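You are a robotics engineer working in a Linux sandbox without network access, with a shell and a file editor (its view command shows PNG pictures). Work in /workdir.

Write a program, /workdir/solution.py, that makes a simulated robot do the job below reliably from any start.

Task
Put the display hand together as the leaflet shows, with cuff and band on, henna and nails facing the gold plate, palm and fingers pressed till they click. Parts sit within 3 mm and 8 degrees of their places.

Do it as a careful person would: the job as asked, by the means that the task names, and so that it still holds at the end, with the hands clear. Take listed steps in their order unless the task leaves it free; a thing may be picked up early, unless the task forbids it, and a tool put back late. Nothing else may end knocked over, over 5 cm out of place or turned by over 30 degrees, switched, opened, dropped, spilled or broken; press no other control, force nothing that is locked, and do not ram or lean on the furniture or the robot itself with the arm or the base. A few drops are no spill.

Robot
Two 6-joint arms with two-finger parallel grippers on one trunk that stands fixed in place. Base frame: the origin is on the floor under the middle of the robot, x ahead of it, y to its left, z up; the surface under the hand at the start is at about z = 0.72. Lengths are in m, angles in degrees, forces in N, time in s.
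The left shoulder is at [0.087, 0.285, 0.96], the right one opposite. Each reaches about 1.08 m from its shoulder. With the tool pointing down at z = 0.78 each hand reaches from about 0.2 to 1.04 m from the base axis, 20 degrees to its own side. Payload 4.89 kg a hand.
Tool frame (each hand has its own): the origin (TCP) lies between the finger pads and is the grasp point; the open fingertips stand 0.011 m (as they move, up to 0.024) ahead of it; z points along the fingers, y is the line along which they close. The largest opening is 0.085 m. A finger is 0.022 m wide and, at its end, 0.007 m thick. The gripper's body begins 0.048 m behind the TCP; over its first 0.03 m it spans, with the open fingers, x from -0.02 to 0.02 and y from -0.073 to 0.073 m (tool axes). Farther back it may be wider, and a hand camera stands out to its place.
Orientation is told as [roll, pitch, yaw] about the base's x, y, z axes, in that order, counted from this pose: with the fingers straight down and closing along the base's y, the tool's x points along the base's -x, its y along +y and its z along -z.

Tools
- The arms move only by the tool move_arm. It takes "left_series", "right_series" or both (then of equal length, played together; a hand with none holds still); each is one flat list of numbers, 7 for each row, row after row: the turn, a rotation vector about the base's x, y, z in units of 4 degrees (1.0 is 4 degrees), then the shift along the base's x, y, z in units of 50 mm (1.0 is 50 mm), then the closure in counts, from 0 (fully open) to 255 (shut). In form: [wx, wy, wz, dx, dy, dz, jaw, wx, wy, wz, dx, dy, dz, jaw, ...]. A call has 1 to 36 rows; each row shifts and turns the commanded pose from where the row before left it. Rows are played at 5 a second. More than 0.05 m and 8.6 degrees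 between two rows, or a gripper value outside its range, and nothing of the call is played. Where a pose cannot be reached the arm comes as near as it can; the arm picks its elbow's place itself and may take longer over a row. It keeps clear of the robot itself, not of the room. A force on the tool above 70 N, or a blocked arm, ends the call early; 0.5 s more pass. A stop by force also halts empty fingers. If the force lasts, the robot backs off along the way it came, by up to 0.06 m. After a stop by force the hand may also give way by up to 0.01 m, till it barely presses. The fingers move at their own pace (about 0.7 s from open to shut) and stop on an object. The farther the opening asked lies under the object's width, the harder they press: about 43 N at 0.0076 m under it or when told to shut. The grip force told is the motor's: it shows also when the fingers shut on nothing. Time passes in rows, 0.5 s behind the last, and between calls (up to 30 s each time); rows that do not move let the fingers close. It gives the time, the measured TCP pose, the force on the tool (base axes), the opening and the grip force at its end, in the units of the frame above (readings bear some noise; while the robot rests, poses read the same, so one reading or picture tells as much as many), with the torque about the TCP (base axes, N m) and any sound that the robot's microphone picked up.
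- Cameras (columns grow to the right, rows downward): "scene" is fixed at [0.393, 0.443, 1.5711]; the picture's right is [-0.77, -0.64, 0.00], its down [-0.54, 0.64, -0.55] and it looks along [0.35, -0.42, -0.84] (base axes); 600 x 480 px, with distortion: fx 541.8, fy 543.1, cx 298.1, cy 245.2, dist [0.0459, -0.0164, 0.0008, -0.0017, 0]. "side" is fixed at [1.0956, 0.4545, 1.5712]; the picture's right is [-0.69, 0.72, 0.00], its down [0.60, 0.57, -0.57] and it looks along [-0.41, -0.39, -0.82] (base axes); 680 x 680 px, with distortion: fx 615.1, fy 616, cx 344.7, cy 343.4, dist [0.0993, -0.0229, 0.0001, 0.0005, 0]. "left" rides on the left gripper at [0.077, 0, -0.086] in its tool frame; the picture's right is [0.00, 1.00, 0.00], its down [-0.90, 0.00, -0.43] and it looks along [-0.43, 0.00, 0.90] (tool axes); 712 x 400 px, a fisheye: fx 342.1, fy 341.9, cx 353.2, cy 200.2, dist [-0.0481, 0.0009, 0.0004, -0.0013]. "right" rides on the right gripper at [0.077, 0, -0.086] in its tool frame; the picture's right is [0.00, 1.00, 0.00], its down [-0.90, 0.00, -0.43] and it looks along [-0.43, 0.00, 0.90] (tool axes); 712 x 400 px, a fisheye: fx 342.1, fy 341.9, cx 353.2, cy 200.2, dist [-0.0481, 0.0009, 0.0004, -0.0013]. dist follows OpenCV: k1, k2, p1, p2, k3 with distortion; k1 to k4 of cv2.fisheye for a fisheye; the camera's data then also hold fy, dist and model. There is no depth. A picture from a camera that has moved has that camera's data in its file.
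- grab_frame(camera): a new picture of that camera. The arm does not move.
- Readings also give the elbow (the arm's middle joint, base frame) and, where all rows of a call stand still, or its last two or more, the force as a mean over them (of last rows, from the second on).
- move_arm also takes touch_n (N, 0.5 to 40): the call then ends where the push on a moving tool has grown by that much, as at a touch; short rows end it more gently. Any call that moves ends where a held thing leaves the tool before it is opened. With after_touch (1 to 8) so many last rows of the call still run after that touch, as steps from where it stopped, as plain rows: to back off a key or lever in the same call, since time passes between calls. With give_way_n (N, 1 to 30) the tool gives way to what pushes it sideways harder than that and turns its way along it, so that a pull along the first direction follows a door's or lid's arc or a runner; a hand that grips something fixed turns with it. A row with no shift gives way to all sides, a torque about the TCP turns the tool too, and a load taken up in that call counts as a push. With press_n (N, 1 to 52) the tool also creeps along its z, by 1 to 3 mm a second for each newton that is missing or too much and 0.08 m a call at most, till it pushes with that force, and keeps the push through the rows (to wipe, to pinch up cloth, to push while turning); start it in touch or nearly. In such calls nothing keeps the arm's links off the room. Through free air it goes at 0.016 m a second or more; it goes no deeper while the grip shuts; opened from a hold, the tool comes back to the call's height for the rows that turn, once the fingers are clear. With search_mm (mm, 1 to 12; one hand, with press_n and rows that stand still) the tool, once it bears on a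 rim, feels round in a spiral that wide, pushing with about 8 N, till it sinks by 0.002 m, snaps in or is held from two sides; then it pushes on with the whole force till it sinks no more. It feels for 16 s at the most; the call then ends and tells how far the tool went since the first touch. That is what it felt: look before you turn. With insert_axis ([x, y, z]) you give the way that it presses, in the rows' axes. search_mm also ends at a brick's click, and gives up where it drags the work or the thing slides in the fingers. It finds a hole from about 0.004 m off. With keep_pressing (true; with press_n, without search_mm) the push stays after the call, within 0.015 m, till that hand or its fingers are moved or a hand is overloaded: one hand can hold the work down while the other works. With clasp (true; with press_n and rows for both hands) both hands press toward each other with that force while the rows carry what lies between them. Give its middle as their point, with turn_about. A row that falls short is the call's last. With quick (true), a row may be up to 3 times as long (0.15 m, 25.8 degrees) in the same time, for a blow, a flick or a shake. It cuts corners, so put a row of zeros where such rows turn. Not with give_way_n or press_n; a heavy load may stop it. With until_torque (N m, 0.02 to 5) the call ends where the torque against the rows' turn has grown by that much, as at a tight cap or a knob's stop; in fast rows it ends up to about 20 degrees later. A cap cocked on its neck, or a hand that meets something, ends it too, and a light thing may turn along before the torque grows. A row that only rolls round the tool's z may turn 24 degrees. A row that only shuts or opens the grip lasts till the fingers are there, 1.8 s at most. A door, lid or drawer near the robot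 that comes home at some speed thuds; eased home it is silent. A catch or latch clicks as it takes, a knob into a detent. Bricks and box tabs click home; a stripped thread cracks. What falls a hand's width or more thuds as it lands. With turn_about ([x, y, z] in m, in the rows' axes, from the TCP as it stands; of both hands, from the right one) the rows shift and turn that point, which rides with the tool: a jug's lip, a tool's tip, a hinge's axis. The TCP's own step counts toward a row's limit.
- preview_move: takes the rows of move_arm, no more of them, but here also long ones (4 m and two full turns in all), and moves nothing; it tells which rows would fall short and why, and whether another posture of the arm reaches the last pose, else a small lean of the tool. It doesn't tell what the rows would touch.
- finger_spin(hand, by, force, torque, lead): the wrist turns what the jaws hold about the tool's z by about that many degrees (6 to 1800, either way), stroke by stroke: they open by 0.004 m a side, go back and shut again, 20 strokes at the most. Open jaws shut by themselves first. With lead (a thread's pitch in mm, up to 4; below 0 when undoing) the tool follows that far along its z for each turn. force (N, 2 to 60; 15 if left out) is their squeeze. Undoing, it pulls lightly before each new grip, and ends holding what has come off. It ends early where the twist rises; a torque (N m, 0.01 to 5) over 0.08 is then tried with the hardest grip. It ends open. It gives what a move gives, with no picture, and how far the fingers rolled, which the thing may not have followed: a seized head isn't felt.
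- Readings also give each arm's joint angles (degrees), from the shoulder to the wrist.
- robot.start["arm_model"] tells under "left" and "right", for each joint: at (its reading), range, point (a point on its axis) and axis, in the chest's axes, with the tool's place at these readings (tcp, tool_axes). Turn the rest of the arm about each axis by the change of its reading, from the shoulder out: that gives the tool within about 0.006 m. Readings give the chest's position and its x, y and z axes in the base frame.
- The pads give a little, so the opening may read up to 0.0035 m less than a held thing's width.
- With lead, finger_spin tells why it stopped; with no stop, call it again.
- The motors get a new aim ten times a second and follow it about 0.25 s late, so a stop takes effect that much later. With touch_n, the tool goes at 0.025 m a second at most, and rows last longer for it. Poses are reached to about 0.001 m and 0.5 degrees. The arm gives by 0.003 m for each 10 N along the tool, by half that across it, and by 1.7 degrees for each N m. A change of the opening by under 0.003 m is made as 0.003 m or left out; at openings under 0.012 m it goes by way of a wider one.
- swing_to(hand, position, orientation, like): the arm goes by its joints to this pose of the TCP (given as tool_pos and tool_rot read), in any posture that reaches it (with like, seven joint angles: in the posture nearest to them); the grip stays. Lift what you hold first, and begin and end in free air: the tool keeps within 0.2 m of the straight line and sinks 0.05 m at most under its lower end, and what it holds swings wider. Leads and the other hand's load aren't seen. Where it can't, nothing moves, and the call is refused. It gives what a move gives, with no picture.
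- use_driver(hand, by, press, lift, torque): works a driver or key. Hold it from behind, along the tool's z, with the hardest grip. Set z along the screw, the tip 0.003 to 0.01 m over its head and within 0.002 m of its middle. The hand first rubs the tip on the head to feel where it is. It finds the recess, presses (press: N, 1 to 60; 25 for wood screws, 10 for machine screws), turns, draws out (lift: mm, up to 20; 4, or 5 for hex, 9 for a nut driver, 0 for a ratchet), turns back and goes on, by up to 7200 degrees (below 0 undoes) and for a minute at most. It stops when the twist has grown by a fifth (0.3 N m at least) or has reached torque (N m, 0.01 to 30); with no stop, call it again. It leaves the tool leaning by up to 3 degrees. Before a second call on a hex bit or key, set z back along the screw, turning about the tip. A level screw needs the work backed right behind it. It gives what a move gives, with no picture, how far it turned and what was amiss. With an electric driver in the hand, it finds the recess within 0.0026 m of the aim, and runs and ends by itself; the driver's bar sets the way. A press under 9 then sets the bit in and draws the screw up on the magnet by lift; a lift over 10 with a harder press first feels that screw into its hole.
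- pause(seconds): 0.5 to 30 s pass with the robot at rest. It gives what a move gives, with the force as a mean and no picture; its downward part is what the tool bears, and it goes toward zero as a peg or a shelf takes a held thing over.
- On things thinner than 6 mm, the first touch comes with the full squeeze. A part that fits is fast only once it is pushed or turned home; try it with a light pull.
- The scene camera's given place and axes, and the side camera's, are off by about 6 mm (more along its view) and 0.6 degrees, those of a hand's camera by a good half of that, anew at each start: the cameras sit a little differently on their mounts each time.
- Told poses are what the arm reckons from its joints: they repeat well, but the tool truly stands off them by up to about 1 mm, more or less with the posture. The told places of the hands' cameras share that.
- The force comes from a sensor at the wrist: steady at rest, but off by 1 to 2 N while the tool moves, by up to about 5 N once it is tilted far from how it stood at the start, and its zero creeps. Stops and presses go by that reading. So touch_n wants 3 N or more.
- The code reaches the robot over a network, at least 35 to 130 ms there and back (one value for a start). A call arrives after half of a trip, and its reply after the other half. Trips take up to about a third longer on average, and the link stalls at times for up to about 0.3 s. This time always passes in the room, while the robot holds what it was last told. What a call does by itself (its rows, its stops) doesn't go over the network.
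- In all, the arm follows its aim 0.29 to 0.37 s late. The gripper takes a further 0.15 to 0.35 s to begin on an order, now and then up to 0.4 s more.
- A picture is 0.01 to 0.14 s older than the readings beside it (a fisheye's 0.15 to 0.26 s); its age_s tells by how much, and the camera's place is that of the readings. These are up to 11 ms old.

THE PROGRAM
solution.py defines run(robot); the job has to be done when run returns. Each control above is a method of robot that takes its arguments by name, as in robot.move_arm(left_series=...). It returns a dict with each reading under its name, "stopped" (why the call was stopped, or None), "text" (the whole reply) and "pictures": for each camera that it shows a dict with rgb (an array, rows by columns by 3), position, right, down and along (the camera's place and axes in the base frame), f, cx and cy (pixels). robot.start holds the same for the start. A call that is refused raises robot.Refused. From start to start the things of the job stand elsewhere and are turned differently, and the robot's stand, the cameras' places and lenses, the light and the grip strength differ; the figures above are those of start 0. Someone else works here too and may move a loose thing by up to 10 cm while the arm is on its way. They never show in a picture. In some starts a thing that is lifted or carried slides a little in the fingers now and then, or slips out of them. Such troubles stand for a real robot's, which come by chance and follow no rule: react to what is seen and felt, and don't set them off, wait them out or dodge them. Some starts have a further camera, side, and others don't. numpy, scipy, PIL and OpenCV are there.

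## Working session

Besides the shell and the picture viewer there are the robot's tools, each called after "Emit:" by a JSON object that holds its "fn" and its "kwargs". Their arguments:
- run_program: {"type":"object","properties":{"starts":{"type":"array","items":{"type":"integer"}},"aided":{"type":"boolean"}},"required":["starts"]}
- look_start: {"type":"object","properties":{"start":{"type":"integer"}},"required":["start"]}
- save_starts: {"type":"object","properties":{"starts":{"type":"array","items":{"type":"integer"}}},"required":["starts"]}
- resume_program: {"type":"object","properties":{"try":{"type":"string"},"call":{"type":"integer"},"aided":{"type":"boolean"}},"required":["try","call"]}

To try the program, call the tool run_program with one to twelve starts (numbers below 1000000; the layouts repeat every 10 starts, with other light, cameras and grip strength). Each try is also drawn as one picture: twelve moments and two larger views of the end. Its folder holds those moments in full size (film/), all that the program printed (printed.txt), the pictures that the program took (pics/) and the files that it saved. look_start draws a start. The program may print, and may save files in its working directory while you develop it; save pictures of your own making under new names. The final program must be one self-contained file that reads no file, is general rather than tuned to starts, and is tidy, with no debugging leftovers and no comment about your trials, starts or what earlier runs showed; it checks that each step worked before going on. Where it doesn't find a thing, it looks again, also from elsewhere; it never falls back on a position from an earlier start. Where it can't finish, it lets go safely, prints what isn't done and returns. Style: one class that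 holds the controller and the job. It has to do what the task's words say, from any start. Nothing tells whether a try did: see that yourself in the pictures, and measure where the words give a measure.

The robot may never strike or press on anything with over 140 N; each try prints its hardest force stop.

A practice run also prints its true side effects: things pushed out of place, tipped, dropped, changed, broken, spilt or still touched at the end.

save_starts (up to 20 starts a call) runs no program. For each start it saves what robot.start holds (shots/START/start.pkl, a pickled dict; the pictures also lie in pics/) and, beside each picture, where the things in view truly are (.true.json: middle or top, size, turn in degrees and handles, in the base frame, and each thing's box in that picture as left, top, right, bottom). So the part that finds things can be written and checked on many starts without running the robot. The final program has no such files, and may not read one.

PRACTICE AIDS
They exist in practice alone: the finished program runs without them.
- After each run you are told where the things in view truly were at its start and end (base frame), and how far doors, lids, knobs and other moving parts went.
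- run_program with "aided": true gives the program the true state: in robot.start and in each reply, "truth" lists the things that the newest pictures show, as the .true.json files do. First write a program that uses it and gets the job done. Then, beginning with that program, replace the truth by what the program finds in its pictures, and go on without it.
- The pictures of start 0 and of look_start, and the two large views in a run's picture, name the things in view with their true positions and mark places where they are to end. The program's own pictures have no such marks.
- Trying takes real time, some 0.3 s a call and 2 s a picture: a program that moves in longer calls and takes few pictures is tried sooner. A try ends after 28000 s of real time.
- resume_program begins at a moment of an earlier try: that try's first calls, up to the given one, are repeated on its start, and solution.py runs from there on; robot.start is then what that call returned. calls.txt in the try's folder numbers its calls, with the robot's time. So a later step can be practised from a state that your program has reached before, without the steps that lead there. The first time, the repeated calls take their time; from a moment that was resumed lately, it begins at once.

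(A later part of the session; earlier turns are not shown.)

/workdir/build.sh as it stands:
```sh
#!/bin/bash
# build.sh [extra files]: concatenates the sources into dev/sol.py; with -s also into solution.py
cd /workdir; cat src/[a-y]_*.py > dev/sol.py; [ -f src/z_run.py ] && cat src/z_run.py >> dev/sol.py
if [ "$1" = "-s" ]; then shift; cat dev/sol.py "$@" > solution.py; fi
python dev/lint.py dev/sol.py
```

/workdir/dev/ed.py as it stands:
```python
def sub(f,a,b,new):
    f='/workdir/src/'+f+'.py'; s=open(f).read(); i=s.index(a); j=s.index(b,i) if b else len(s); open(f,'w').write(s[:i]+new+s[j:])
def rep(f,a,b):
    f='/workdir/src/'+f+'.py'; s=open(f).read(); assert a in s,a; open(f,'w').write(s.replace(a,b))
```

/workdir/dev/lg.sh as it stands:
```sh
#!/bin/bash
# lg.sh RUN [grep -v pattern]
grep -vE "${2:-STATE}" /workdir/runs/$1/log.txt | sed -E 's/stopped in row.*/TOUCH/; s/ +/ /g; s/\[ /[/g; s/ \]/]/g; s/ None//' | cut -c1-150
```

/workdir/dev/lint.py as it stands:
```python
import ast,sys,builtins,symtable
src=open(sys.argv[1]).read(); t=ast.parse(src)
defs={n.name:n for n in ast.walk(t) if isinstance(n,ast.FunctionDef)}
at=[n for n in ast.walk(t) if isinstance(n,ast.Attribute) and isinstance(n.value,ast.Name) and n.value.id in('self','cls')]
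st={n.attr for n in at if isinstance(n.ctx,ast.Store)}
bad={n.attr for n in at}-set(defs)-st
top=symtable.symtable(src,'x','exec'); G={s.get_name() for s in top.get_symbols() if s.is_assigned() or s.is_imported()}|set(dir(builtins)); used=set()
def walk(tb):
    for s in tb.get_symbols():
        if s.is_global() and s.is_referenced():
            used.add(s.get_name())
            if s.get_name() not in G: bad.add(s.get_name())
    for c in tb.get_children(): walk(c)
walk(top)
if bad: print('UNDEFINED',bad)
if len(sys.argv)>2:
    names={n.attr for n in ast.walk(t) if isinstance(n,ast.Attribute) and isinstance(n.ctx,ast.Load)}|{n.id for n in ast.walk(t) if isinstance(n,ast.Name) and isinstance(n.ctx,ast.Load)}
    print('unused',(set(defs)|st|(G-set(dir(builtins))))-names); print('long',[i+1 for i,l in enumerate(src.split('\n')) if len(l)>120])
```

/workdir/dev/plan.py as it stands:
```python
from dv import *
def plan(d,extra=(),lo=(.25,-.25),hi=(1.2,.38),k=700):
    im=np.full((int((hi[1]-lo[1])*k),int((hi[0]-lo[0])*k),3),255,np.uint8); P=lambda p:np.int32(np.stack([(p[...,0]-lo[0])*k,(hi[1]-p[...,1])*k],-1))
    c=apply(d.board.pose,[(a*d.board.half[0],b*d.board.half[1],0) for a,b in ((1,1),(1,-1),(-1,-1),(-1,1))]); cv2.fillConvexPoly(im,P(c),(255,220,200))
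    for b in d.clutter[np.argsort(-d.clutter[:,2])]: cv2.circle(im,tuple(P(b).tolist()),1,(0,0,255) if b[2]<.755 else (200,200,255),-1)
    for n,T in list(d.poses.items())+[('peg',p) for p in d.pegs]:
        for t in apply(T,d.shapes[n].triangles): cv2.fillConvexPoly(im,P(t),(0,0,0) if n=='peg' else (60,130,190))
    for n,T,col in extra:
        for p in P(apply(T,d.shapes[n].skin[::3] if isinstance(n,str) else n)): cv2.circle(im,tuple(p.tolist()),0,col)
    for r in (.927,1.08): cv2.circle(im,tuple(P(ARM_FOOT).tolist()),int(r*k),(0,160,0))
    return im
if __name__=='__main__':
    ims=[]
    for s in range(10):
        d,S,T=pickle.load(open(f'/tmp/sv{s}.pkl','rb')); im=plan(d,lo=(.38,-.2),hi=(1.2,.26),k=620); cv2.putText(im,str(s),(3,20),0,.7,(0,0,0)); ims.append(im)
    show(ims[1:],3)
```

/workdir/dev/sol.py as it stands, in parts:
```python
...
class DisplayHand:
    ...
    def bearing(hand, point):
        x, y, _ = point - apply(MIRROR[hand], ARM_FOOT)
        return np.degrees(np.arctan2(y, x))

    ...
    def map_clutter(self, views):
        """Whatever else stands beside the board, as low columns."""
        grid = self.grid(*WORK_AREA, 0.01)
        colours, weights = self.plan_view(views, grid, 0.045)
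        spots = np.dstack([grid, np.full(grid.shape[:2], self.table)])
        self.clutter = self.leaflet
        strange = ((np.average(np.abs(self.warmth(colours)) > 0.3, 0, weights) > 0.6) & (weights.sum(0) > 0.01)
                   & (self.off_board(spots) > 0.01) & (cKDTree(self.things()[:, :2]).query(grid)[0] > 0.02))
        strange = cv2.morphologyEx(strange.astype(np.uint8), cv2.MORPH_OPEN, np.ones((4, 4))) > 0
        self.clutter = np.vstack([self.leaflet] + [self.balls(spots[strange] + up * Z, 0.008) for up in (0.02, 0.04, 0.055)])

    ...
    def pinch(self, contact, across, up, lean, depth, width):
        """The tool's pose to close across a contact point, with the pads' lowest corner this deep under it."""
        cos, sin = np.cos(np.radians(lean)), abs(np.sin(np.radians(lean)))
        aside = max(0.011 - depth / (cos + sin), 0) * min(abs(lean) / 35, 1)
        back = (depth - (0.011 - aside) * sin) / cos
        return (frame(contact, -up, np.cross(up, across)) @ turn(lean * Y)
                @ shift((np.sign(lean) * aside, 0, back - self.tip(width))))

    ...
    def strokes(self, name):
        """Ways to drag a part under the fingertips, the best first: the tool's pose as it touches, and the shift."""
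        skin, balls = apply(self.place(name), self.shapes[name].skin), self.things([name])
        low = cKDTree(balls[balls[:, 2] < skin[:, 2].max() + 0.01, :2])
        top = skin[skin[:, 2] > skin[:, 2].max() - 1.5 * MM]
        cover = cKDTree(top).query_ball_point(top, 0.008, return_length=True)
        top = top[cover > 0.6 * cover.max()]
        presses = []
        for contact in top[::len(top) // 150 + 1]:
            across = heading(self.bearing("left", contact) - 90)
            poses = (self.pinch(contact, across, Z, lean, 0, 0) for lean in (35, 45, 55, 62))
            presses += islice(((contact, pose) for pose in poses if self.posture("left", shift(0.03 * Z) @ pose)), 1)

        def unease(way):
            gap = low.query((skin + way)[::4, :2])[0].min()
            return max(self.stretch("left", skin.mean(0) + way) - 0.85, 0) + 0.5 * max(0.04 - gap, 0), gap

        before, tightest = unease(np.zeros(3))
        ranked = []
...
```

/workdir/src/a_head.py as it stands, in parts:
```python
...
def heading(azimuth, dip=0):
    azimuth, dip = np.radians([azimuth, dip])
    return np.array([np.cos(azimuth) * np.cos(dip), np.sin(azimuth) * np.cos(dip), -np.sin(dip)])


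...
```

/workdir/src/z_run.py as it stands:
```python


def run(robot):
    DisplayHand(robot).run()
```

```bash
cd /workdir/dev && python - <<'EOF'
from ed import *
rep('i_handle','''            across = heading(self.bearing("left", contact) - 90)
            poses = (self.pinch(contact, across, Z, lean, 0, 0) for lean in (35, 45, 55, 62))''','''            across = heading(self.bearing("left", contact) + 90)
            poses = (self.pinch(contact, across, Z, -lean, 0, 0) for lean in (0, 35, 43, 50))''')
rep('h_find','''        strange = cv2.morphologyEx(strange.astype(np.uint8), cv2.MORPH_OPEN, np.ones((4, 4))) > 0''','''        strange = cv2.dilate(cv2.erode(strange.astype(np.uint8), np.ones((5, 5))), np.ones((3, 3))) > 0''')
rep('h_find','(0.02, 0.04, 0.055)','(0.02, 0.035, 0.05)')
EOF
cat > sims.sh <<'EOF'
#!/bin/bash
cd /workdir; ./build.sh; cd dev; echo "$@" | tr ' ' '\n' | OMP_NUM_THREADS=1 OPENBLAS_NUM_THREADS=1 xargs -P2 -n2 python sim.py 2>&1 | sort -n
EOF
chmod +x sims.sh; ./sims.sh 0 1 2 3 4 5 6 7 8 9
```

```text
0 8 11s 3179 l:index(1,50) @0.38,0.07 l:stand(0,50) @0.46,0.27 l:band(40,24) @0.46,0.05 l:cuff(0,50) @0.58,0.03 r:cuff(0,23) l:palm(9,22) l:thumb(2,9) l:index(2,37) r:middle(0,50) l:ring(4,4) @0.62,0.09 l:ring(2,26) l:little(2,50) r:band(0,34)
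1 8 12s 3181 l:stand(0,50) @0.46,0.27 l:band(32,26) @0.60,0.19 l:cuff(11,49) @0.72,0.07 r:cuff(0,45) l:palm(2,22) l:thumb(1,19) l:index(2,38) r:middle(1,50) drag-ring[ 8. 13.]lean0 l:ring(13,3) @0.62,0.05 l:ring(2,42) l:little(2,15) r:band(0,33)
2 8 10s 3030 l:stand(0,50) @0.46,0.27 l:band(39,24) @0.46,0.05 l:cuff(21,42) @0.72,0.07 r:cuff(0,50) l:palm(0,15) l:thumb(2,16) l:index(11,3) r:middle(1,42) l:ring(3,22) l:little(2,23) r:band(0,37)
3 8 14s 3215 l:stand(0,50) @0.46,0.27 l:band(31,31) @0.60,0.19 l:cuff(0,38) @0.72,0.07 r:cuff(0,50) drag-palm[-104.   60.]lean35 l:palm(1,14) l:thumb(2,40) l:index(1,13) r:middle(1,50) l:ring(2,5) l:little(0,4) @0.62,0.06 l:little(2,38) r:band(0,33)
4 8 16s 3091 l:stand(0,50) @0.46,0.27 l:band(39,34) @0.68,0.13 l:cuff(11,28) @0.38,0.11 r:cuff(0,38) drag-palm[-92.  77.]lean35 l:palm(0,50) l:thumb(2,16) l:index(10,42) r:middle(1,50) l:ring(3,50) l:little(1,7) r:band(0,50)
5 8 15s 3336 l:index(8,37) @0.38,0.07 l:stand(0,50) @0.46,0.27 l:band(32,50) @0.60,0.19 l:cuff(2,50) @0.72,0.07 r:cuff(0,50) PULL drag-palm[-120.    0.]lean50 drag-palm[-104.   60.]lean35 l:palm(1,50) drag-thumb[49.  9.]lean0 l:thumb(5,11) l:index(2,50) r:middle(1,50) l:ring(3,11) l:little(2,15) r:band(0,33)
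6 8 17s 3531 l:index(2,13) @0.38,0.07 l:stand(0,50) @0.46,0.27 l:ring(3,49) @0.72,0.03 l:band(31,41) @0.60,0.19 l:cuff(11,50) @0.30,0.21 r:cuff(0,45) drag-palm[-35.   0.]lean50 drag-palm[-120.    0.]lean43 !nopost-left drag-palm[-104.   60.]lean35 l:palm(1,42) l:thumb(13,3) l:index(2,50) r:middle(1,50) l:ring(2,38) l:little(1,8) @0.62,0.06 l:little(2,38) r:band(0,33)
7 8 13s 3158 l:stand(10,50) @0.46,0.27 l:band(32,50) @0.60,0.19 l:cuff(9,50) @0.40,0.11 r:cuff(0,45) drag-palm[-41. 113.]lean35 l:palm(2,50) l:thumb(3,24) l:index(1,9) @0.38,0.07 l:index(2,50) r:middle(1,50) l:ring(2,26) l:little(2,40) r:band(0,33)
8 8 10s 3183 l:index(1,50) @0.38,0.07 l:stand(0,50) @0.46,0.27 l:band(39,25) @0.60,0.19 l:cuff(0,29) @0.72,0.07 r:cuff(0,50) l:palm(11,50) l:thumb(3,8) l:index(2,50) r:middle(0,47) l:ring(3,24) l:little(12,4) r:band(0,33)
9 8 12s 3094 l:stand(0,50) @0.46,0.27 l:band(31,50) @0.60,0.21 l:cuff(10,50) @0.40,0.09 r:cuff(0,29) drag-palm[-69. -12.]lean50 drag-palm[-92.  77.]lean35 l:palm(0,50) l:thumb(3,34) l:index(1,16) r:middle(0,50) l:ring(13,5) l:little(2,50) r:band(0,19)
```

```bash
cd /workdir && ./build.sh -s dev/dbg.py
```

```text
(no output)
```

Emit:
{"fn": "run_program", "kwargs": {"starts": [2,5,6], "aided": true}}

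```text
start 2: the program ran to its end; ended at 3088 s after 1969 calls; force stops 0; side effects: none; picture: runs/021_start2/film.png
truly, at the start (base frame, m): wrist stand middle [0.727, 0.155, 0.766], turned 111.0 degrees; jewelled cuff middle [1.003, 0.182, 0.733], turned 25.0 degrees; wedding band middle [1.04, 0.09, 0.741], turned 180.0 degrees; wooden palm middle [0.817, -0.083, 0.739], turned 16.0 degrees; wooden thumb middle [0.568, -0.088, 0.735], turned 131.0 degrees; wooden index finger middle [0.552, 0.157, 0.734], turned 27.0 degrees; wooden middle finger middle [0.61, 0.09, 0.768], turned 100.0 degrees; wooden ring finger middle [0.573, 0.04, 0.735], turned 125.0 degrees; wooden little finger middle [0.489, -0.061, 0.735], turned 92.0 degrees; display hand leaflet middle [0.789, -0.239, 0.853], turned -180.0 degrees; blue felt board middle [0.79, 0.02, 0.731], turned 180.0 degrees; teal pile middle [0.321, -0.088, 0.77], turned 0.0 degrees
truly, at the end (base frame, m): wrist stand middle [0.46, 0.271, 0.759], turned 180.0 degrees; jewelled cuff middle [0.46, 0.272, 0.748], turned 174.0 degrees; wedding band middle [0.449, 0.271, 0.884], turned 113.0 degrees; wooden palm middle [0.472, 0.27, 0.831], turned 179.0 degrees; wooden thumb middle [0.52, 0.269, 0.845], turned 168.0 degrees; wooden index finger middle [0.491, 0.27, 0.901], turned -178.0 degrees; wooden middle finger middle [0.47, 0.27, 0.905], turned 172.0 degrees; wooden ring finger middle [0.449, 0.271, 0.902], turned -177.0 degrees; wooden little finger middle [0.429, 0.271, 0.895], turned -174.0 degrees
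Trouble: the palm is not where it was.
Trouble: the band is not to be seen.
Trouble: the band doesn't go onto its seat.
Trouble: something is in the way over the band.
Trouble: something is in the way over the band.
Trouble: the band doesn't go onto its seat.
Trouble: the band doesn't go onto its seat.

start 5: the program ran to its end; ended at 1593 s after 797 calls; force stops 0; side effects: none; picture: runs/021_start5/film.png
truly, at the start (base frame, m): wrist stand middle [0.707, 0.143, 0.766], turned -97.0 degrees; jewelled cuff middle [0.908, 0.064, 0.735], turned 7.0 degrees; wedding band middle [1.04, 0.09, 0.741], turned 180.0 degrees; wooden palm middle [1.073, -0.097, 0.739], turned -163.0 degrees; wooden thumb middle [0.457, -0.067, 0.735], turned -45.0 degrees; wooden index finger middle [0.559, 0.174, 0.732], turned 81.0 degrees; wooden middle finger middle [0.61, 0.09, 0.768], turned 100.0 degrees; wooden ring finger middle [0.634, -0.084, 0.735], turned 101.0 degrees; wooden little finger middle [0.643, -0.047, 0.735], turned 93.0 degrees; display hand leaflet middle [0.755, -0.242, 0.853], turned 180.0 degrees; blue felt board middle [0.79, 0.02, 0.731], turned 180.0 degrees; teal pile middle [0.321, -0.088, 0.77], turned 0.0 degrees; folded baby t-shirt middle [0.323, -0.081, 0.75], turned 1.0 degrees; folded baby t-shirt middle [0.321, -0.085, 0.73], turned -1.0 degrees
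truly, at the end (base frame, m): wrist stand middle [0.461, 0.269, 0.759], turned 180.0 degrees; jewelled cuff middle [0.461, 0.269, 0.748], turned 160.0 degrees; wedding band middle [0.6, 0.191, 0.724], turned -8.0 degrees; wooden palm middle [0.473, 0.269, 0.831], turned 180.0 degrees; wooden thumb middle [0.427, -0.069, 0.735], turned -43.0 degrees; wooden index finger middle [0.38, 0.089, 0.728], turned -178.0 degrees; wooden middle finger middle [0.575, 0.093, 0.768], turned 102.0 degrees; wooden ring finger middle [0.605, -0.08, 0.735], turned 103.0 degrees; wooden little finger middle [0.612, -0.043, 0.735], turned 95.0 degrees
Trouble: the stand slipped out of the left hand.
Trouble: the palm is not where it was.
Trouble: the palm is not where it was.
Trouble: the palm is not where it was.
Trouble: the palm is not where it was.
Trouble: the palm is not where it was.
Trouble: the palm is not where it was.
Trouble: the palm is not where it was.
Not done: fitting the palm, fitting the thumb, fitting the index, fitting the middle, fitting the ring, fitting the little, fitting the band.

start 6: the program ran to its end; ended at 2355 s after 1381 calls; force stops 0; side effects: none; picture: runs/021_start6/film.png
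truly, at the start (base frame, m): wrist stand middle [0.755, 0.1, 0.766], turned 15.0 degrees; jewelled cuff middle [0.931, 0.168, 0.734], turned -30.0 degrees; wedding band middle [1.04, 0.09, 0.741], turned 180.0 degrees; wooden palm middle [1.05, -0.079, 0.739], turned 2.0 degrees; wooden thumb middle [0.525, -0.014, 0.735], turned -30.0 degrees; wooden index finger middle [0.501, 0.148, 0.735], turned 163.0 degrees; wooden middle finger middle [0.61, 0.09, 0.768], turned 100.0 degrees; wooden ring finger middle [0.794, -0.072, 0.735], turned 41.0 degrees; wooden little finger middle [0.672, -0.031, 0.735], turned 61.0 degrees; display hand leaflet middle [0.78, -0.234, 0.853], turned 179.0 degrees; teal pile middle [0.321, -0.088, 0.77], turned 0.0 degrees; folded baby t-shirt middle [0.323, -0.081, 0.75], turned 1.0 degrees; folded baby t-shirt middle [0.321, -0.085, 0.73], turned -1.0 degrees; blue felt board middle [0.79, 0.02, 0.731], turned 180.0 degrees
truly, at the end (base frame, m): wrist stand middle [0.46, 0.27, 0.759], turned 180.0 degrees; jewelled cuff middle [0.46, 0.27, 0.748], turned 58.0 degrees; wedding band middle [0.45, 0.27, 0.884], turned -67.0 degrees; wooden palm middle [0.473, 0.271, 0.831], turned -179.0 degrees; wooden thumb middle [0.521, 0.272, 0.845], turned -174.0 degrees; wooden index finger middle [0.491, 0.271, 0.901], turned -179.0 degrees; wooden middle finger middle [0.47, 0.271, 0.905], turned 175.0 degrees; wooden ring finger middle [0.45, 0.27, 0.902], turned -180.0 degrees; wooden little finger middle [0.429, 0.27, 0.895], turned -177.0 degrees
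Trouble: the cuff slipped out of the left hand.
Trouble: the palm is not where it was.
Trouble: the little is not where it was.
```

```bash
cd /workdir; for r in runs/021*; do echo $r; grep -E "TROUBLE|STEP" $r/log.txt | cut -c1-120; done
```

```text
runs/021_start2
1 f0 STEP first_look 1.2 1
64 f2 STEP lay_out 126.3 132
116 f12 STEP ('cuff',) 233 240
192 f34 STEP ('palm',) 377.6 383
202 f38 TROUBLE the palm is not where it was
361 f66 STEP ('thumb',) 689.8 676
457 f96 STEP ('index',) 837.3 806
590 f134 STEP ('middle',) 1025 983
680 f160 STEP ('ring',) 1148 1093
851 f206 STEP ('little',) 1383 1314
1014 f258 STEP ('band',) 1608 1521
1014 f258 TROUBLE the band is not to be seen
1248 f353 TROUBLE the band doesn't go onto its seat
1310 f358 TROUBLE something is in the way over the band
1364 f363 TROUBLE something is in the way over the band
1607 f468 TROUBLE the band doesn't go onto its seat
1864 f583 TROUBLE the band doesn't go onto its seat
1964 f602 STEP withdraw 3074 3072
runs/021_start5
1 f0 STEP first_look 1.2 1
63 f2 STEP lay_out 125.7 129
101 f10 TROUBLE the stand slipped out of the left hand
220 f26 STEP ('cuff',) 452.3 443
298 f48 STEP ('palm',) 602.4 573
512 f74 TROUBLE the palm is not where it was
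562 f76 TROUBLE the palm is not where it was
608 f78 TROUBLE the palm is not where it was
654 f80 TROUBLE the palm is not where it was
700 f82 TROUBLE the palm is not where it was
746 f84 TROUBLE the palm is not where it was
792 f86 TROUBLE the palm is not where it was
795 f86 STEP withdraw 1588 1433
runs/021_start6
1 f0 STEP first_look 1.2 1
63 f2 STEP lay_out 127.2 131
159 f20 STEP ('cuff',) 334.3 344
178 f24 TROUBLE the cuff slipped out of the left hand
292 f47 STEP ('palm',) 590.4 573
502 f73 TROUBLE the palm is not where it was
553 f78 STEP ('thumb',) 1120 1062
679 f122 STEP ('index',) 1298 1237
815 f160 STEP ('middle',) 1504 1421
906 f186 STEP ('ring',) 1631 1528
1065 f228 STEP ('little',) 1857 1728
1094 f234 TROUBLE the little is not where it was
1263 f273 STEP ('band',) 2180 2021
1376 f331 STEP withdraw 2340 2196
```

```bash
cd /workdir && dev/lg.sh 021_start5 'STATE|found|push' | awk '($1>=85 && $1<=175) || ($1>=298 && $1<=565)'; echo; dev/lg.sh 021_start6 'STATE|found|push' | awk '($1>=159 && $1<=180) || ($1>=292 && $1<=553)'; echo; dev/lg.sh 021_start2 'STATE|push' | awk '($1>=192 && $1<=250)' | grep -E "palm"
```

```text
88 f8 confirm stand err[1.4 -0.9 -0.2] yaw -97.5/-97 tilt 0.4/0 0.6163
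91 f10 confirm stand err[1. -0.5 0.7] yaw -97.3/-97 tilt 0.9/0 0.5797
98 f10 hold stand 0.0467 [1.9 -4.6 1.7]
101 f10 TROUBLE the stand slipped out of the left hand
143 f12 confirm stand err[0.7 -0.6 -0.4] yaw 0.5/-180 tilt 0.5/0 0.6238
146 f14 confirm stand err[1.1 -0.6 -0.5] yaw 0.4/-180 tilt 0.3/0 0.5387
153 f14 hold stand 0.0467 [-1.8 -1.6 2.8]
157 f14 set_down stand [-0.76 -0.27 0.15]
168 f16 confirm stand err[-0.5 -0.5 -1.5] yaw 179.9/0 tilt 0.1/0 0.5632
172 f18 confirm stand err[0.6 -0.7 -1.] yaw -0.2/0 tilt 0.8/0 0.624
175 f20 confirm stand err[0.8 -0.6 -0.6] yaw -0.2/0 tilt 0.5/0 0.5346
298 f48 STEP ('palm',) 602.4 573
307 f48 hold post 0.0191 [0.3 2.2 0.3]
308 f48 pulled 0.042 [-35.96 17.17 -0.36] [5.3 -2.6 0.3]
345 f49 stand stand err[0.2 0.9 -1.5] yaw 179.9/180 tilt 0.1/0 0.6713
349 f49 drag [0.59 -0.66 -0.7] [-115. 0. -0.] [-0.3 0. 1.2]
351 f49 dragged [-113.71 -0.86 -0.8] [2.7 -0.8 5.2]
387 f50 stand stand err[0.4 1. -1.5] yaw 179.9/180 tilt 0.1/0 0.6716
391 f50 drag [0.22 -0.07 -0.72] [-112.76 41.04 -0.] [-0.4 -0.2 1.1]
393 f50 dragged [-111.08 41.13 -0.82] [2.2 -1.3 7.2]
429 f51 stand stand err[0.3 1. -1.5] yaw 179.9/180 tilt 0.1/0 0.6735
433 f53 confirm palm err[1. -0.3 1.4] yaw -157.0/-157 tilt 89.7/90 0.7855
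436 f55 confirm palm err[1.2 -0.1 1.2] yaw -157.1/-157 tilt 89.5/90 0.798
442 f55 hold palm 0.078 [0. 0.1 -0.1]
454 f62 refit palm err[-0.3 0.9 0.6] yaw -61.0/-61 tilt 55.6/55 [0.6 0.6 0.61 0.28 0.33 0.38 0.61] [-0.69 0.43 0.84]
465 f63 hold palm 0.0239 [-1.2 -3.1 -0.6]
484 f64 watch stand err[-0.4 0.4 -1.5] yaw 179.9/180 tilt 0.1/0 0.5523 [-0.71 -0.6 -0.]
484 f65 register stand [0.25 -0.09 0.17] 0.4768
484 f66 register stand [-0.05 0.02 0.3] 0.4548
484 f73 refit palm err[-0.6 0.2 -1.2] yaw -179.7/180 tilt 0.8/0 [0.71 0.71 0.3 0.15 0.16 0.22 0.71] [-0.12 0.15 -2.13]
484 f73 align palm [0.83 1.23 -1.52] [-0.7 -0.44 0.42]
494 f73 lowered palm 4.048 [-0.2 -0.3 -0.3]
512 f74 watch palm err[-0.4 0.2 2.3] yaw 179.9/180 tilt 0.4/0 0.319 [0.59 0.66 -0.]
512 f74 TROUBLE the palm is not where it was
553 f75 stand stand err[0. 1.1 -1.5] yaw 179.8/180 tilt 0.1/0 0.7701
562 f76 watch palm err[-0.5 0.3 2.3] yaw -179.9/180 tilt 0.4/0 0.3216 [0.02 -0.03 -0.]
562 f76 TROUBLE the palm is not where it was

159 f20 STEP ('cuff',) 334.3 344
165 f22 confirm cuff err[0.8 0.5 -1.3] yaw 0.1/-30 tilt 11.8/13 0.732
168 f24 confirm cuff err[1.1 0.8 -0.6] yaw 0.0/-30 tilt 12.6/13 0.7164
175 f24 hold cuff 0.0605 [0.3 -0.1 1.]
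178 f24 TROUBLE the cuff slipped out of the left hand
292 f47 STEP ('palm',) 590.4 573
300 f47 drag [1.08 -0.01 1.23] [-55. 0. -0.] [0.2 -0.1 0.]
302 f47 dragged [-53.82 0.29 1.13] [3.1 -0.5 4.]
338 f48 stand stand err[-0.5 1.2 -1.] yaw -180.0/-180 tilt 0.1/0 0.7096
342 f48 drag [-0.02 0.49 0.82] [-120. 0. -0.] [0.7 -0.7 1.3]
344 f48 dragged [-119.12 0.49 0.62] [3.9 -1.5 5.8]
380 f49 stand stand err[-0.4 1.1 -1.] yaw -180.0/-180 tilt 0.1/0 0.7116
384 f49 drag [0.21 0.63 -0.35] [-84.26 70.71 -0.] [0.6 -0.1 1.]
386 f49 dragged [-84.39 71.43 -0.45] [2. -2.6 7.]
421 f50 stand stand err[-0.3 0.9 -1.] yaw 180.0/-180 tilt 0.1/0 0.6965
425 f52 confirm palm err[0.5 1.1 0.7] yaw 32.1/32 tilt 89.5/90 0.835
428 f54 confirm palm err[0.6 1.1 0.6] yaw 32.1/32 tilt 89.7/90 0.8019
434 f54 hold palm 0.078 [-0.1 0.4 2.]
444 f61 refit palm err[0.3 -1. -0.6] yaw -78.0/-78 tilt 54.8/55 [0.56 0.56 0.56 0.27 0.29 0.35 0.56] [0.36 -0.2 -0.69]
455 f62 hold palm 0.0241 [-1. -0.4 0.2]
473 f63 watch stand err[-0.4 0.8 -1.] yaw -180.0/-180 tilt 0.1/0 0.6046 [-0.03 -0.05 -0.]
473 f64 register stand [-0.21 -0.23 -0.12] 0.4986
473 f65 register stand [0.25 0.01 0.25] 0.5745
473 f72 refit palm err[-0.4 0.1 -0.8] yaw -180.0/180 tilt 0.8/1 [0.76 0.75 0.34 0.21 0.17 0.24 0.76] [-1. -0.31 -1.12]
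473 f72 align palm [-1.02 -0.21 -1.6] [-0.69 -0.33 -0.01]
483 f72 lowered palm 4.183 [0. 1. 0.9]
502 f73 watch palm err[-1.3 -0.2 2.9] yaw -179.3/-179 tilt 0.2/0 0.3191 [-0.26 -0.09 -0.]
502 f73 TROUBLE the palm is not where it was
543 f74 stand stand err[-0.3 1.1 -1.] yaw 180.0/-180 tilt 0.1/0 0.7892
552 f75 watch palm err[-1.5 -0. 3.] yaw -179.5/-179 tilt 0.2/0 0.3302 [-0.5 -0.18 -0.]
552 f76 register stand [-0.1 -0.02 0.14] 0.6051
552 f77 register stand [0.32 0.07 -0.51] 0.5448
552 f78 seated palm err[-1.3 -0.2 -0.7] yaw -179.3/-179 tilt 0.2/0 0.6045 1 [0.28 -0.48 0.54] [-0.22 -0.05 0.21]
553 f78 STEP ('thumb',) 1120 1062

192 f34 STEP ('palm',) 377.6 383
199 f36 confirm palm err[0.3 -1.7 0.6] yaw 15.7/16 tilt 89.6/90 0.8091
202 f38 confirm palm err[-65.6 -15.7 0.7] yaw 15.7/21 tilt 89.6/90 0.09742
202 f38 TROUBLE the palm is not where it was
239 f39 found palm err[0. -0.5 0.6] yaw 20.7/21 tilt 90.1/90 0.7793 1.135
```

```bash
cd /workdir && for s in 2 6; do dev/lg.sh 021_start$s 'STATE|found|push|watch|register|stand|cuff|palm|band|confirm|STEP|hold|nails|TROUBLE' | sed -E 's/^[0-9]+ //; s/\[0\.[0-9]+( 0\.[0-9]*){6}\]//' | cut -c1-130; echo; done
```

```text
f39 drag [-0.87 0.29 -0.46] [-95.26 55. -0.] [-2.3 0.1 0.6]
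f39 dragged [-92.87 54.89 -0.36] [1.7 -1.6 5.3]
f77 refit thumb err[-0.3 -0.7 0.5] yaw 89.9/84 tilt 34.0/35  [1.1 -0.79 0.05]
f77 nail thumb 0.5103 4.452
f78 nail thumb 0.4983 0.02437
f88 refit thumb err[-0.5 -0.2 -1.2] yaw -179.6/175 tilt 1.3/1  [-1.43 0.35 -1.44]
f88 align thumb [-0.87 0.61 -2.22] [1.09 0.77 0.42]
f88 lowered thumb 2.932 [-0.5 -0.9 0.7]
f92 seated thumb err[-0.3 -0.3 -1.2] yaw 178.2/167 tilt 2.6/0 0.7184 0.8694 [0.46 0.24 0.8] [2.62 -0.07 -1.85]
f96 seated thumb err[0.3 -0.2 -1.4] yaw 177.4/168 tilt 2.2/0 0.7213 0.849 [0.22 0.16 -0.39] [2.16 -0. -2.7]
f107 refit index err[-1. -0.3 0.6] yaw 150.3/115 tilt 31.7/32  [2.38 -1.76 -0.63]
f107 nail index 0.6199 -7.999
f108 nail index 0.5996 -2
f118 refit index err[-0.2 0.6 -1.] yaw -180.0/160 tilt 0.1/0  [1.1 1.11 -1.83]
f118 align index [0.91 0.94 -1.97] [-0.01 -0.14 0.05]
f118 lowered index 3.826 [-0.5 -0.6 -0.1]
f122 seated index err[-0. 0.6 -0.9] yaw 168.4/164 tilt 0.1/0 0.7505 0.8853 [-0.36 0.09 1.1] [0.05 0.1 -11.5]
f126 seated index err[0.8 1. -0.7] yaw 173.4/175 tilt 0.2/0 0.7497 0.8802 [-0.52 0.21 1.26] [-0.2 -0.01 -6.5]
f130 seated index err[0.3 0.6 -0.9] yaw -179.1/-178 tilt 0.0/0 0.7506 0.884 [-0.1 0.01 1.13] [-0. 0.03 1.]
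f134 seated index err[0. 0.7 -0.9] yaw 178.9/-178 tilt 0.2/0 0.7511 0.882 [-0.27 0.09 0.06] [-0.13 -0.08 -1.]
f148 refit middle err[0. 1. -0.3] yaw -179.8/170 tilt 0.7/0  [0.54 0.57 -0.63]
f148 align middle [1.04 0.71 -0.71] [-0.58 -0.31 0.2]
f148 lowered middle 3.593 [-0.8 -0.6 -0.2]
f152 seated middle err[0.2 0.5 -0.4] yaw 172.5/167 tilt 0.1/0 0.7203 0.876 [0.09 -0.29 1.15] [-0.07 -0.07 -7.5]
f156 seated middle err[0.1 -0.2 -0.4] yaw 178.0/172 tilt 0.2/0 0.748 0.8819 [-0.14 0.07 1.15] [-0.1 0.13 -2.]
f160 seated middle err[-0.1 -0.4 -0.5] yaw 178.5/172 tilt 0.2/0 0.7409 0.8697 [-0.28 -0.11 0.11] [-0.14 0.11 -1.5]
f171 refit ring err[-0.7 -0.3 1.1] yaw 150.2/126 tilt 34.9/35  [-0.04 -0.93 0.39]
f171 nail ring 0.6893 -3.001
f172 nail ring 0.6941 -1.5
f182 refit ring err[-0.7 -0.2 -1.1] yaw -179.9/164 tilt 0.5/1  [0.79 0.28 -2.03]
f182 align ring [0.34 0.17 -2.38] [0.42 -0.34 0.49]
f182 lowered ring 2.512 [-0.7 0. -0.2]
f186 seated ring err[0.2 -0.4 -0.5] yaw 168.9/164 tilt 0.0/0 0.724 0.8893 [-0.14 -0.42 1.21] [0.04 -0.02 -11.]
f190 seated ring err[-0. -0.1 -0.4] yaw 175.5/174 tilt 0.1/0 0.7305 0.8883 [-0.06 -0.33 1.33] [-0.11 -0.01 -4.5]
f194 seated ring err[0.1 -0.2 -0.4] yaw 176.5/177 tilt 0.1/0 0.7257 0.8811 [-0.16 -0.22 1.33] [0. -0.09 -3.5]
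f198 seated ring err[0.2 0.4 -0.4] yaw 176.6/-180 tilt 0.1/0 0.729 0.8813 [0.09 0.39 1.27] [0.01 -0.09 -3.5]
f202 seated ring err[0.2 0.3 -0.3] yaw -180.0/-177 tilt 0.2/0 0.7161 0.8739 [0.04 0.24 1.37] [-0.15 -0.09 -0.]
f206 seated ring err[0.3 0.1 -0.7] yaw -179.0/-177 tilt 0.1/0 0.7385 0.8831 [-0.01 -0.13 0.05] [-0.1 -0.02 1.]
f217 refit little err[-1. -0. 0.5] yaw 149.8/125 tilt 34.4/35  [0.76 -0.76 0.02]
f217 nail little 0.6898 -9.501
f218 nail little 0.7143 4
f228 refit little err[-0.4 0.4 -1.1] yaw 179.9/164 tilt 0.6/1  [0.84 0.72 -1.86]
f228 align little [1.39 1.11 -1.82] [0.45 -0.35 0.1]
f238 refit little err[0.4 0.1 -1.4] yaw 179.4/164 tilt 1.3/1  [-0.04 -0.92 -0.16]
f238 align little [-0.03 -1.06 -0.08] [-1.32 0.27 -0.33]
f238 lowered little 3.711 [-0.8 -2. 0.2]
f242 seated little err[-0.4 -0.2 -0.6] yaw 167.9/165 tilt 0.1/0 0.6965 0.8848 [0.39 0.42 1.75] [-0.13 -0.08 -12.]
f246 seated little err[-0.4 -0.2 -0.5] yaw 173.5/176 tilt 0.2/0 0.684 0.8779 [0.34 0.46 1.79] [-0.21 -0.09 -6.5]
f250 seated little err[-0.6 -0.1 -0.4] yaw 177.0/-177 tilt 0.2/0 0.715 0.8768 [0.29 0.46 1.91] [-0.17 -0.09 -3.]
f254 seated little err[-0.6 0.2 -0.7] yaw 179.6/-174 tilt 0.2/0 0.6804 0.8843 [0.28 -0.09 1.64] [-0.16 -0.17 -0.5]
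f258 seated little err[-0.6 0.7 -0.7] yaw -177.0/-174 tilt 0.3/0 0.7223 0.8801 [0.35 0.11 0.6] [-0.31 -0.08 3.]

f6 set_down index [0.1 -0.21 0.79]
f16 set_down ring [-1.01 -0.12 0.84]
f47 drag [1.08 -0.01 1.23] [-55. 0. -0.] [0.2 -0.1 0.]
f47 dragged [-53.82 0.29 1.13] [3.1 -0.5 4.]
f48 drag [-0.02 0.49 0.82] [-120. 0. -0.] [0.7 -0.7 1.3]
f48 dragged [-119.12 0.49 0.62] [3.9 -1.5 5.8]
f49 drag [0.21 0.63 -0.35] [-84.26 70.71 -0.] [0.6 -0.1 1.]
f49 dragged [-84.39 71.43 -0.45] [2. -2.6 7.]
f89 refit thumb err[0.1 0.1 0.1] yaw 64.1/69 tilt 36.1/34  [-1.09 0.32 0.89]
f89 nail thumb 0.3754 3.924
f90 nail thumb 0.5269 -0.02615
f100 refit thumb err[-0.7 -0.7 -1.2] yaw -177.2/-172 tilt 3.1/3  [-1.24 0.58 -2.49]
f100 align thumb [-1.45 0.08 -2.58] [2.55 1.76 2.17]
f110 refit thumb err[-0.9 0.5 -1.2] yaw -179.6/-174 tilt 0.4/0  [0.22 0.28 0.14]
f110 align thumb [-0.14 -0.07 0.29] [-0.16 0.35 -0.28]
f110 lowered thumb 3.413 [0. 1.2 0.9]
f114 seated thumb err[-0.6 -0. -1.6] yaw -174.5/-170 tilt 1.6/0 0.6827 0.873 [0.58 -0.54 0.85] [-1.61 -0.12 4.86]
f118 seated thumb err[-0.6 -0.3 -1.7] yaw -178.4/-174 tilt 1.6/0 0.6763 0.8746 [0.51 -0.39 0.75] [-1.62 0.02 1.02]
f122 seated thumb err[-0.6 -0.2 -1.8] yaw -177.3/-174 tilt 1.2/0 0.7029 0.8657 [0.36 -0.26 -0.38] [-1.16 -0.01 2.14]
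f133 refit index err[1. 0.7 -0.] yaw -61.4/-42 tilt 56.8/57  [1.09 -0.15 0.95]
f133 nail index 0.6513 50.49
f134 nail index 0.6725 -2
f144 refit index err[0.2 0.7 -1.1] yaw -179.5/166 tilt 0.3/0  [-1.37 0.47 -1.4]
f144 align index [-1.06 0.55 -1.73] [0.22 0.2 0.04]
f144 lowered index 2.264 [0. 1.7 1.]
f148 seated index err[-0. 0. -1.2] yaw 168.6/166 tilt 0.2/0 0.7586 0.8795 [-0.15 -0.26 1.15] [-0.13 0.08 -12.]
f152 seated index err[-0.2 0.9 -1.2] yaw 174.6/176 tilt 0.2/0 0.7657 0.8745 [-0.35 -0.44 1.17] [-0.21 -0.07 -6.]
f156 seated index err[-0. 1.2 -1.] yaw -178.9/-178 tilt 0.3/0 0.7434 0.8792 [-0.25 -0.3 1.34] [-0.28 0.01 0.5]
f160 seated index err[-0.2 0.5 -1.3] yaw -177.9/-178 tilt 0.3/0 0.7669 0.8809 [-0.31 -0.06 0.09] [-0.25 0.01 1.5]
f174 refit middle err[-0.3 0.6 -0.6] yaw -179.6/173 tilt 0.7/1  [-0.28 0.35 -1.22]
f174 align middle [0.04 1.04 -1.69] [0.36 -0.58 -0.14]
f174 lowered middle 3.723 [-0.3 1.4 0.7]
f178 seated middle err[-0.3 1. -0.7] yaw 172.6/167 tilt 0.1/0 0.7464 0.8787 [-0.41 -0.02 1.23] [0.06 -0.03 -8.]
f182 seated middle err[-0.2 0.2 -0.7] yaw 179.6/175 tilt 0.2/0 0.7236 0.8822 [-0.34 0.18 1.18] [-0.2 -0.03 -1.]
f186 seated middle err[-0.2 -0. -0.8] yaw -178.9/175 tilt 0.2/0 0.7227 0.8705 [-0.29 -0.18 0.11] [-0.21 -0. 0.5]
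f197 refit ring err[0.5 0.4 -1.5] yaw -0.1/-14 tilt 37.0/36  [0.61 1.09 0.01]
f197 nail ring 0.7109 -0.0001051
f198 nail ring 0.7507 4
f208 refit ring err[-1.1 0.7 -0.7] yaw -179.6/165 tilt 0.8/1  [-1.63 0.09 -0.68]
f208 align ring [-1.65 0.98 -0.73] [-0.17 -0.75 0.15]
f208 lowered ring 1.891 [-0.5 1.5 0.3]
f212 seated ring err[-0.9 0.6 -0.6] yaw 168.6/165 tilt 0.1/0 0.7139 0.8972 [0.03 -0.12 1.28] [0.01 -0.08 -12.]
f216 seated ring err[-0.8 1. -0.7] yaw 177.6/176 tilt 0.2/0 0.7202 0.8891 [0.17 0.16 1.27] [-0.09 -0.21 -3.]
f220 seated ring err[-0.9 1.1 -0.6] yaw 176.6/177 tilt 0.1/0 0.702 0.8928 [-0. 0.2 1.35] [-0.04 -0.1 -4.]
f224 seated ring err[-1.1 0.5 -0.7] yaw -179.9/-180 tilt 0.1/0 0.7189 0.8901 [-0.06 -0.22 1.23] [-0.02 -0.14 -0.5]
f228 seated ring err[-0.8 0.8 -0.8] yaw -180.0/-180 tilt 0.1/0 0.7175 0.8851 [0.03 -0.03 0.14] [-0.08 -0.08 -0.5]
f232 set_down little [-0.31 0.03 10.08]
f246 refit little err[0.6 1.2 -0.8] yaw 120.1/116 tilt 55.5/56  [-0.96 0.9 -0.52]
f246 nail little 0.8674 -1.5
f247 nail little 0.7839 4.5
f257 refit little err[-0.7 0.8 -0.6] yaw -179.2/170 tilt 1.3/0  [-0.88 0.63 -0.97]
f257 align little [-0.69 0.85 -1.19] [-1.23 -0.31 0.26]
f257 lowered little 3.048 [-0.5 1.7 1.]
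f261 seated little err[-0.6 0.6 -1.] yaw 165.9/165 tilt 0.1/0 0.697 0.8981 [0.26 0.11 1.48] [-0.01 -0.13 -14.5]
f265 seated little err[-0.6 0.8 -0.7] yaw 173.6/177 tilt 0.3/0 0.6922 0.8875 [0.16 0.32 1.71] [-0.2 -0.23 -7.]
f269 seated little err[-0.9 0.5 -0.9] yaw 179.6/-176 tilt 0.4/0 0.711 0.8826 [0.05 0.23 1.59] [-0.25 -0.28 -1.]
f273 seated little err[-0.6 0.8 -0.8] yaw -178.4/-177 tilt 0.5/0 0.7156 0.8832 [0.25 0.04 0.62] [-0.47 -0.07 1.]
```

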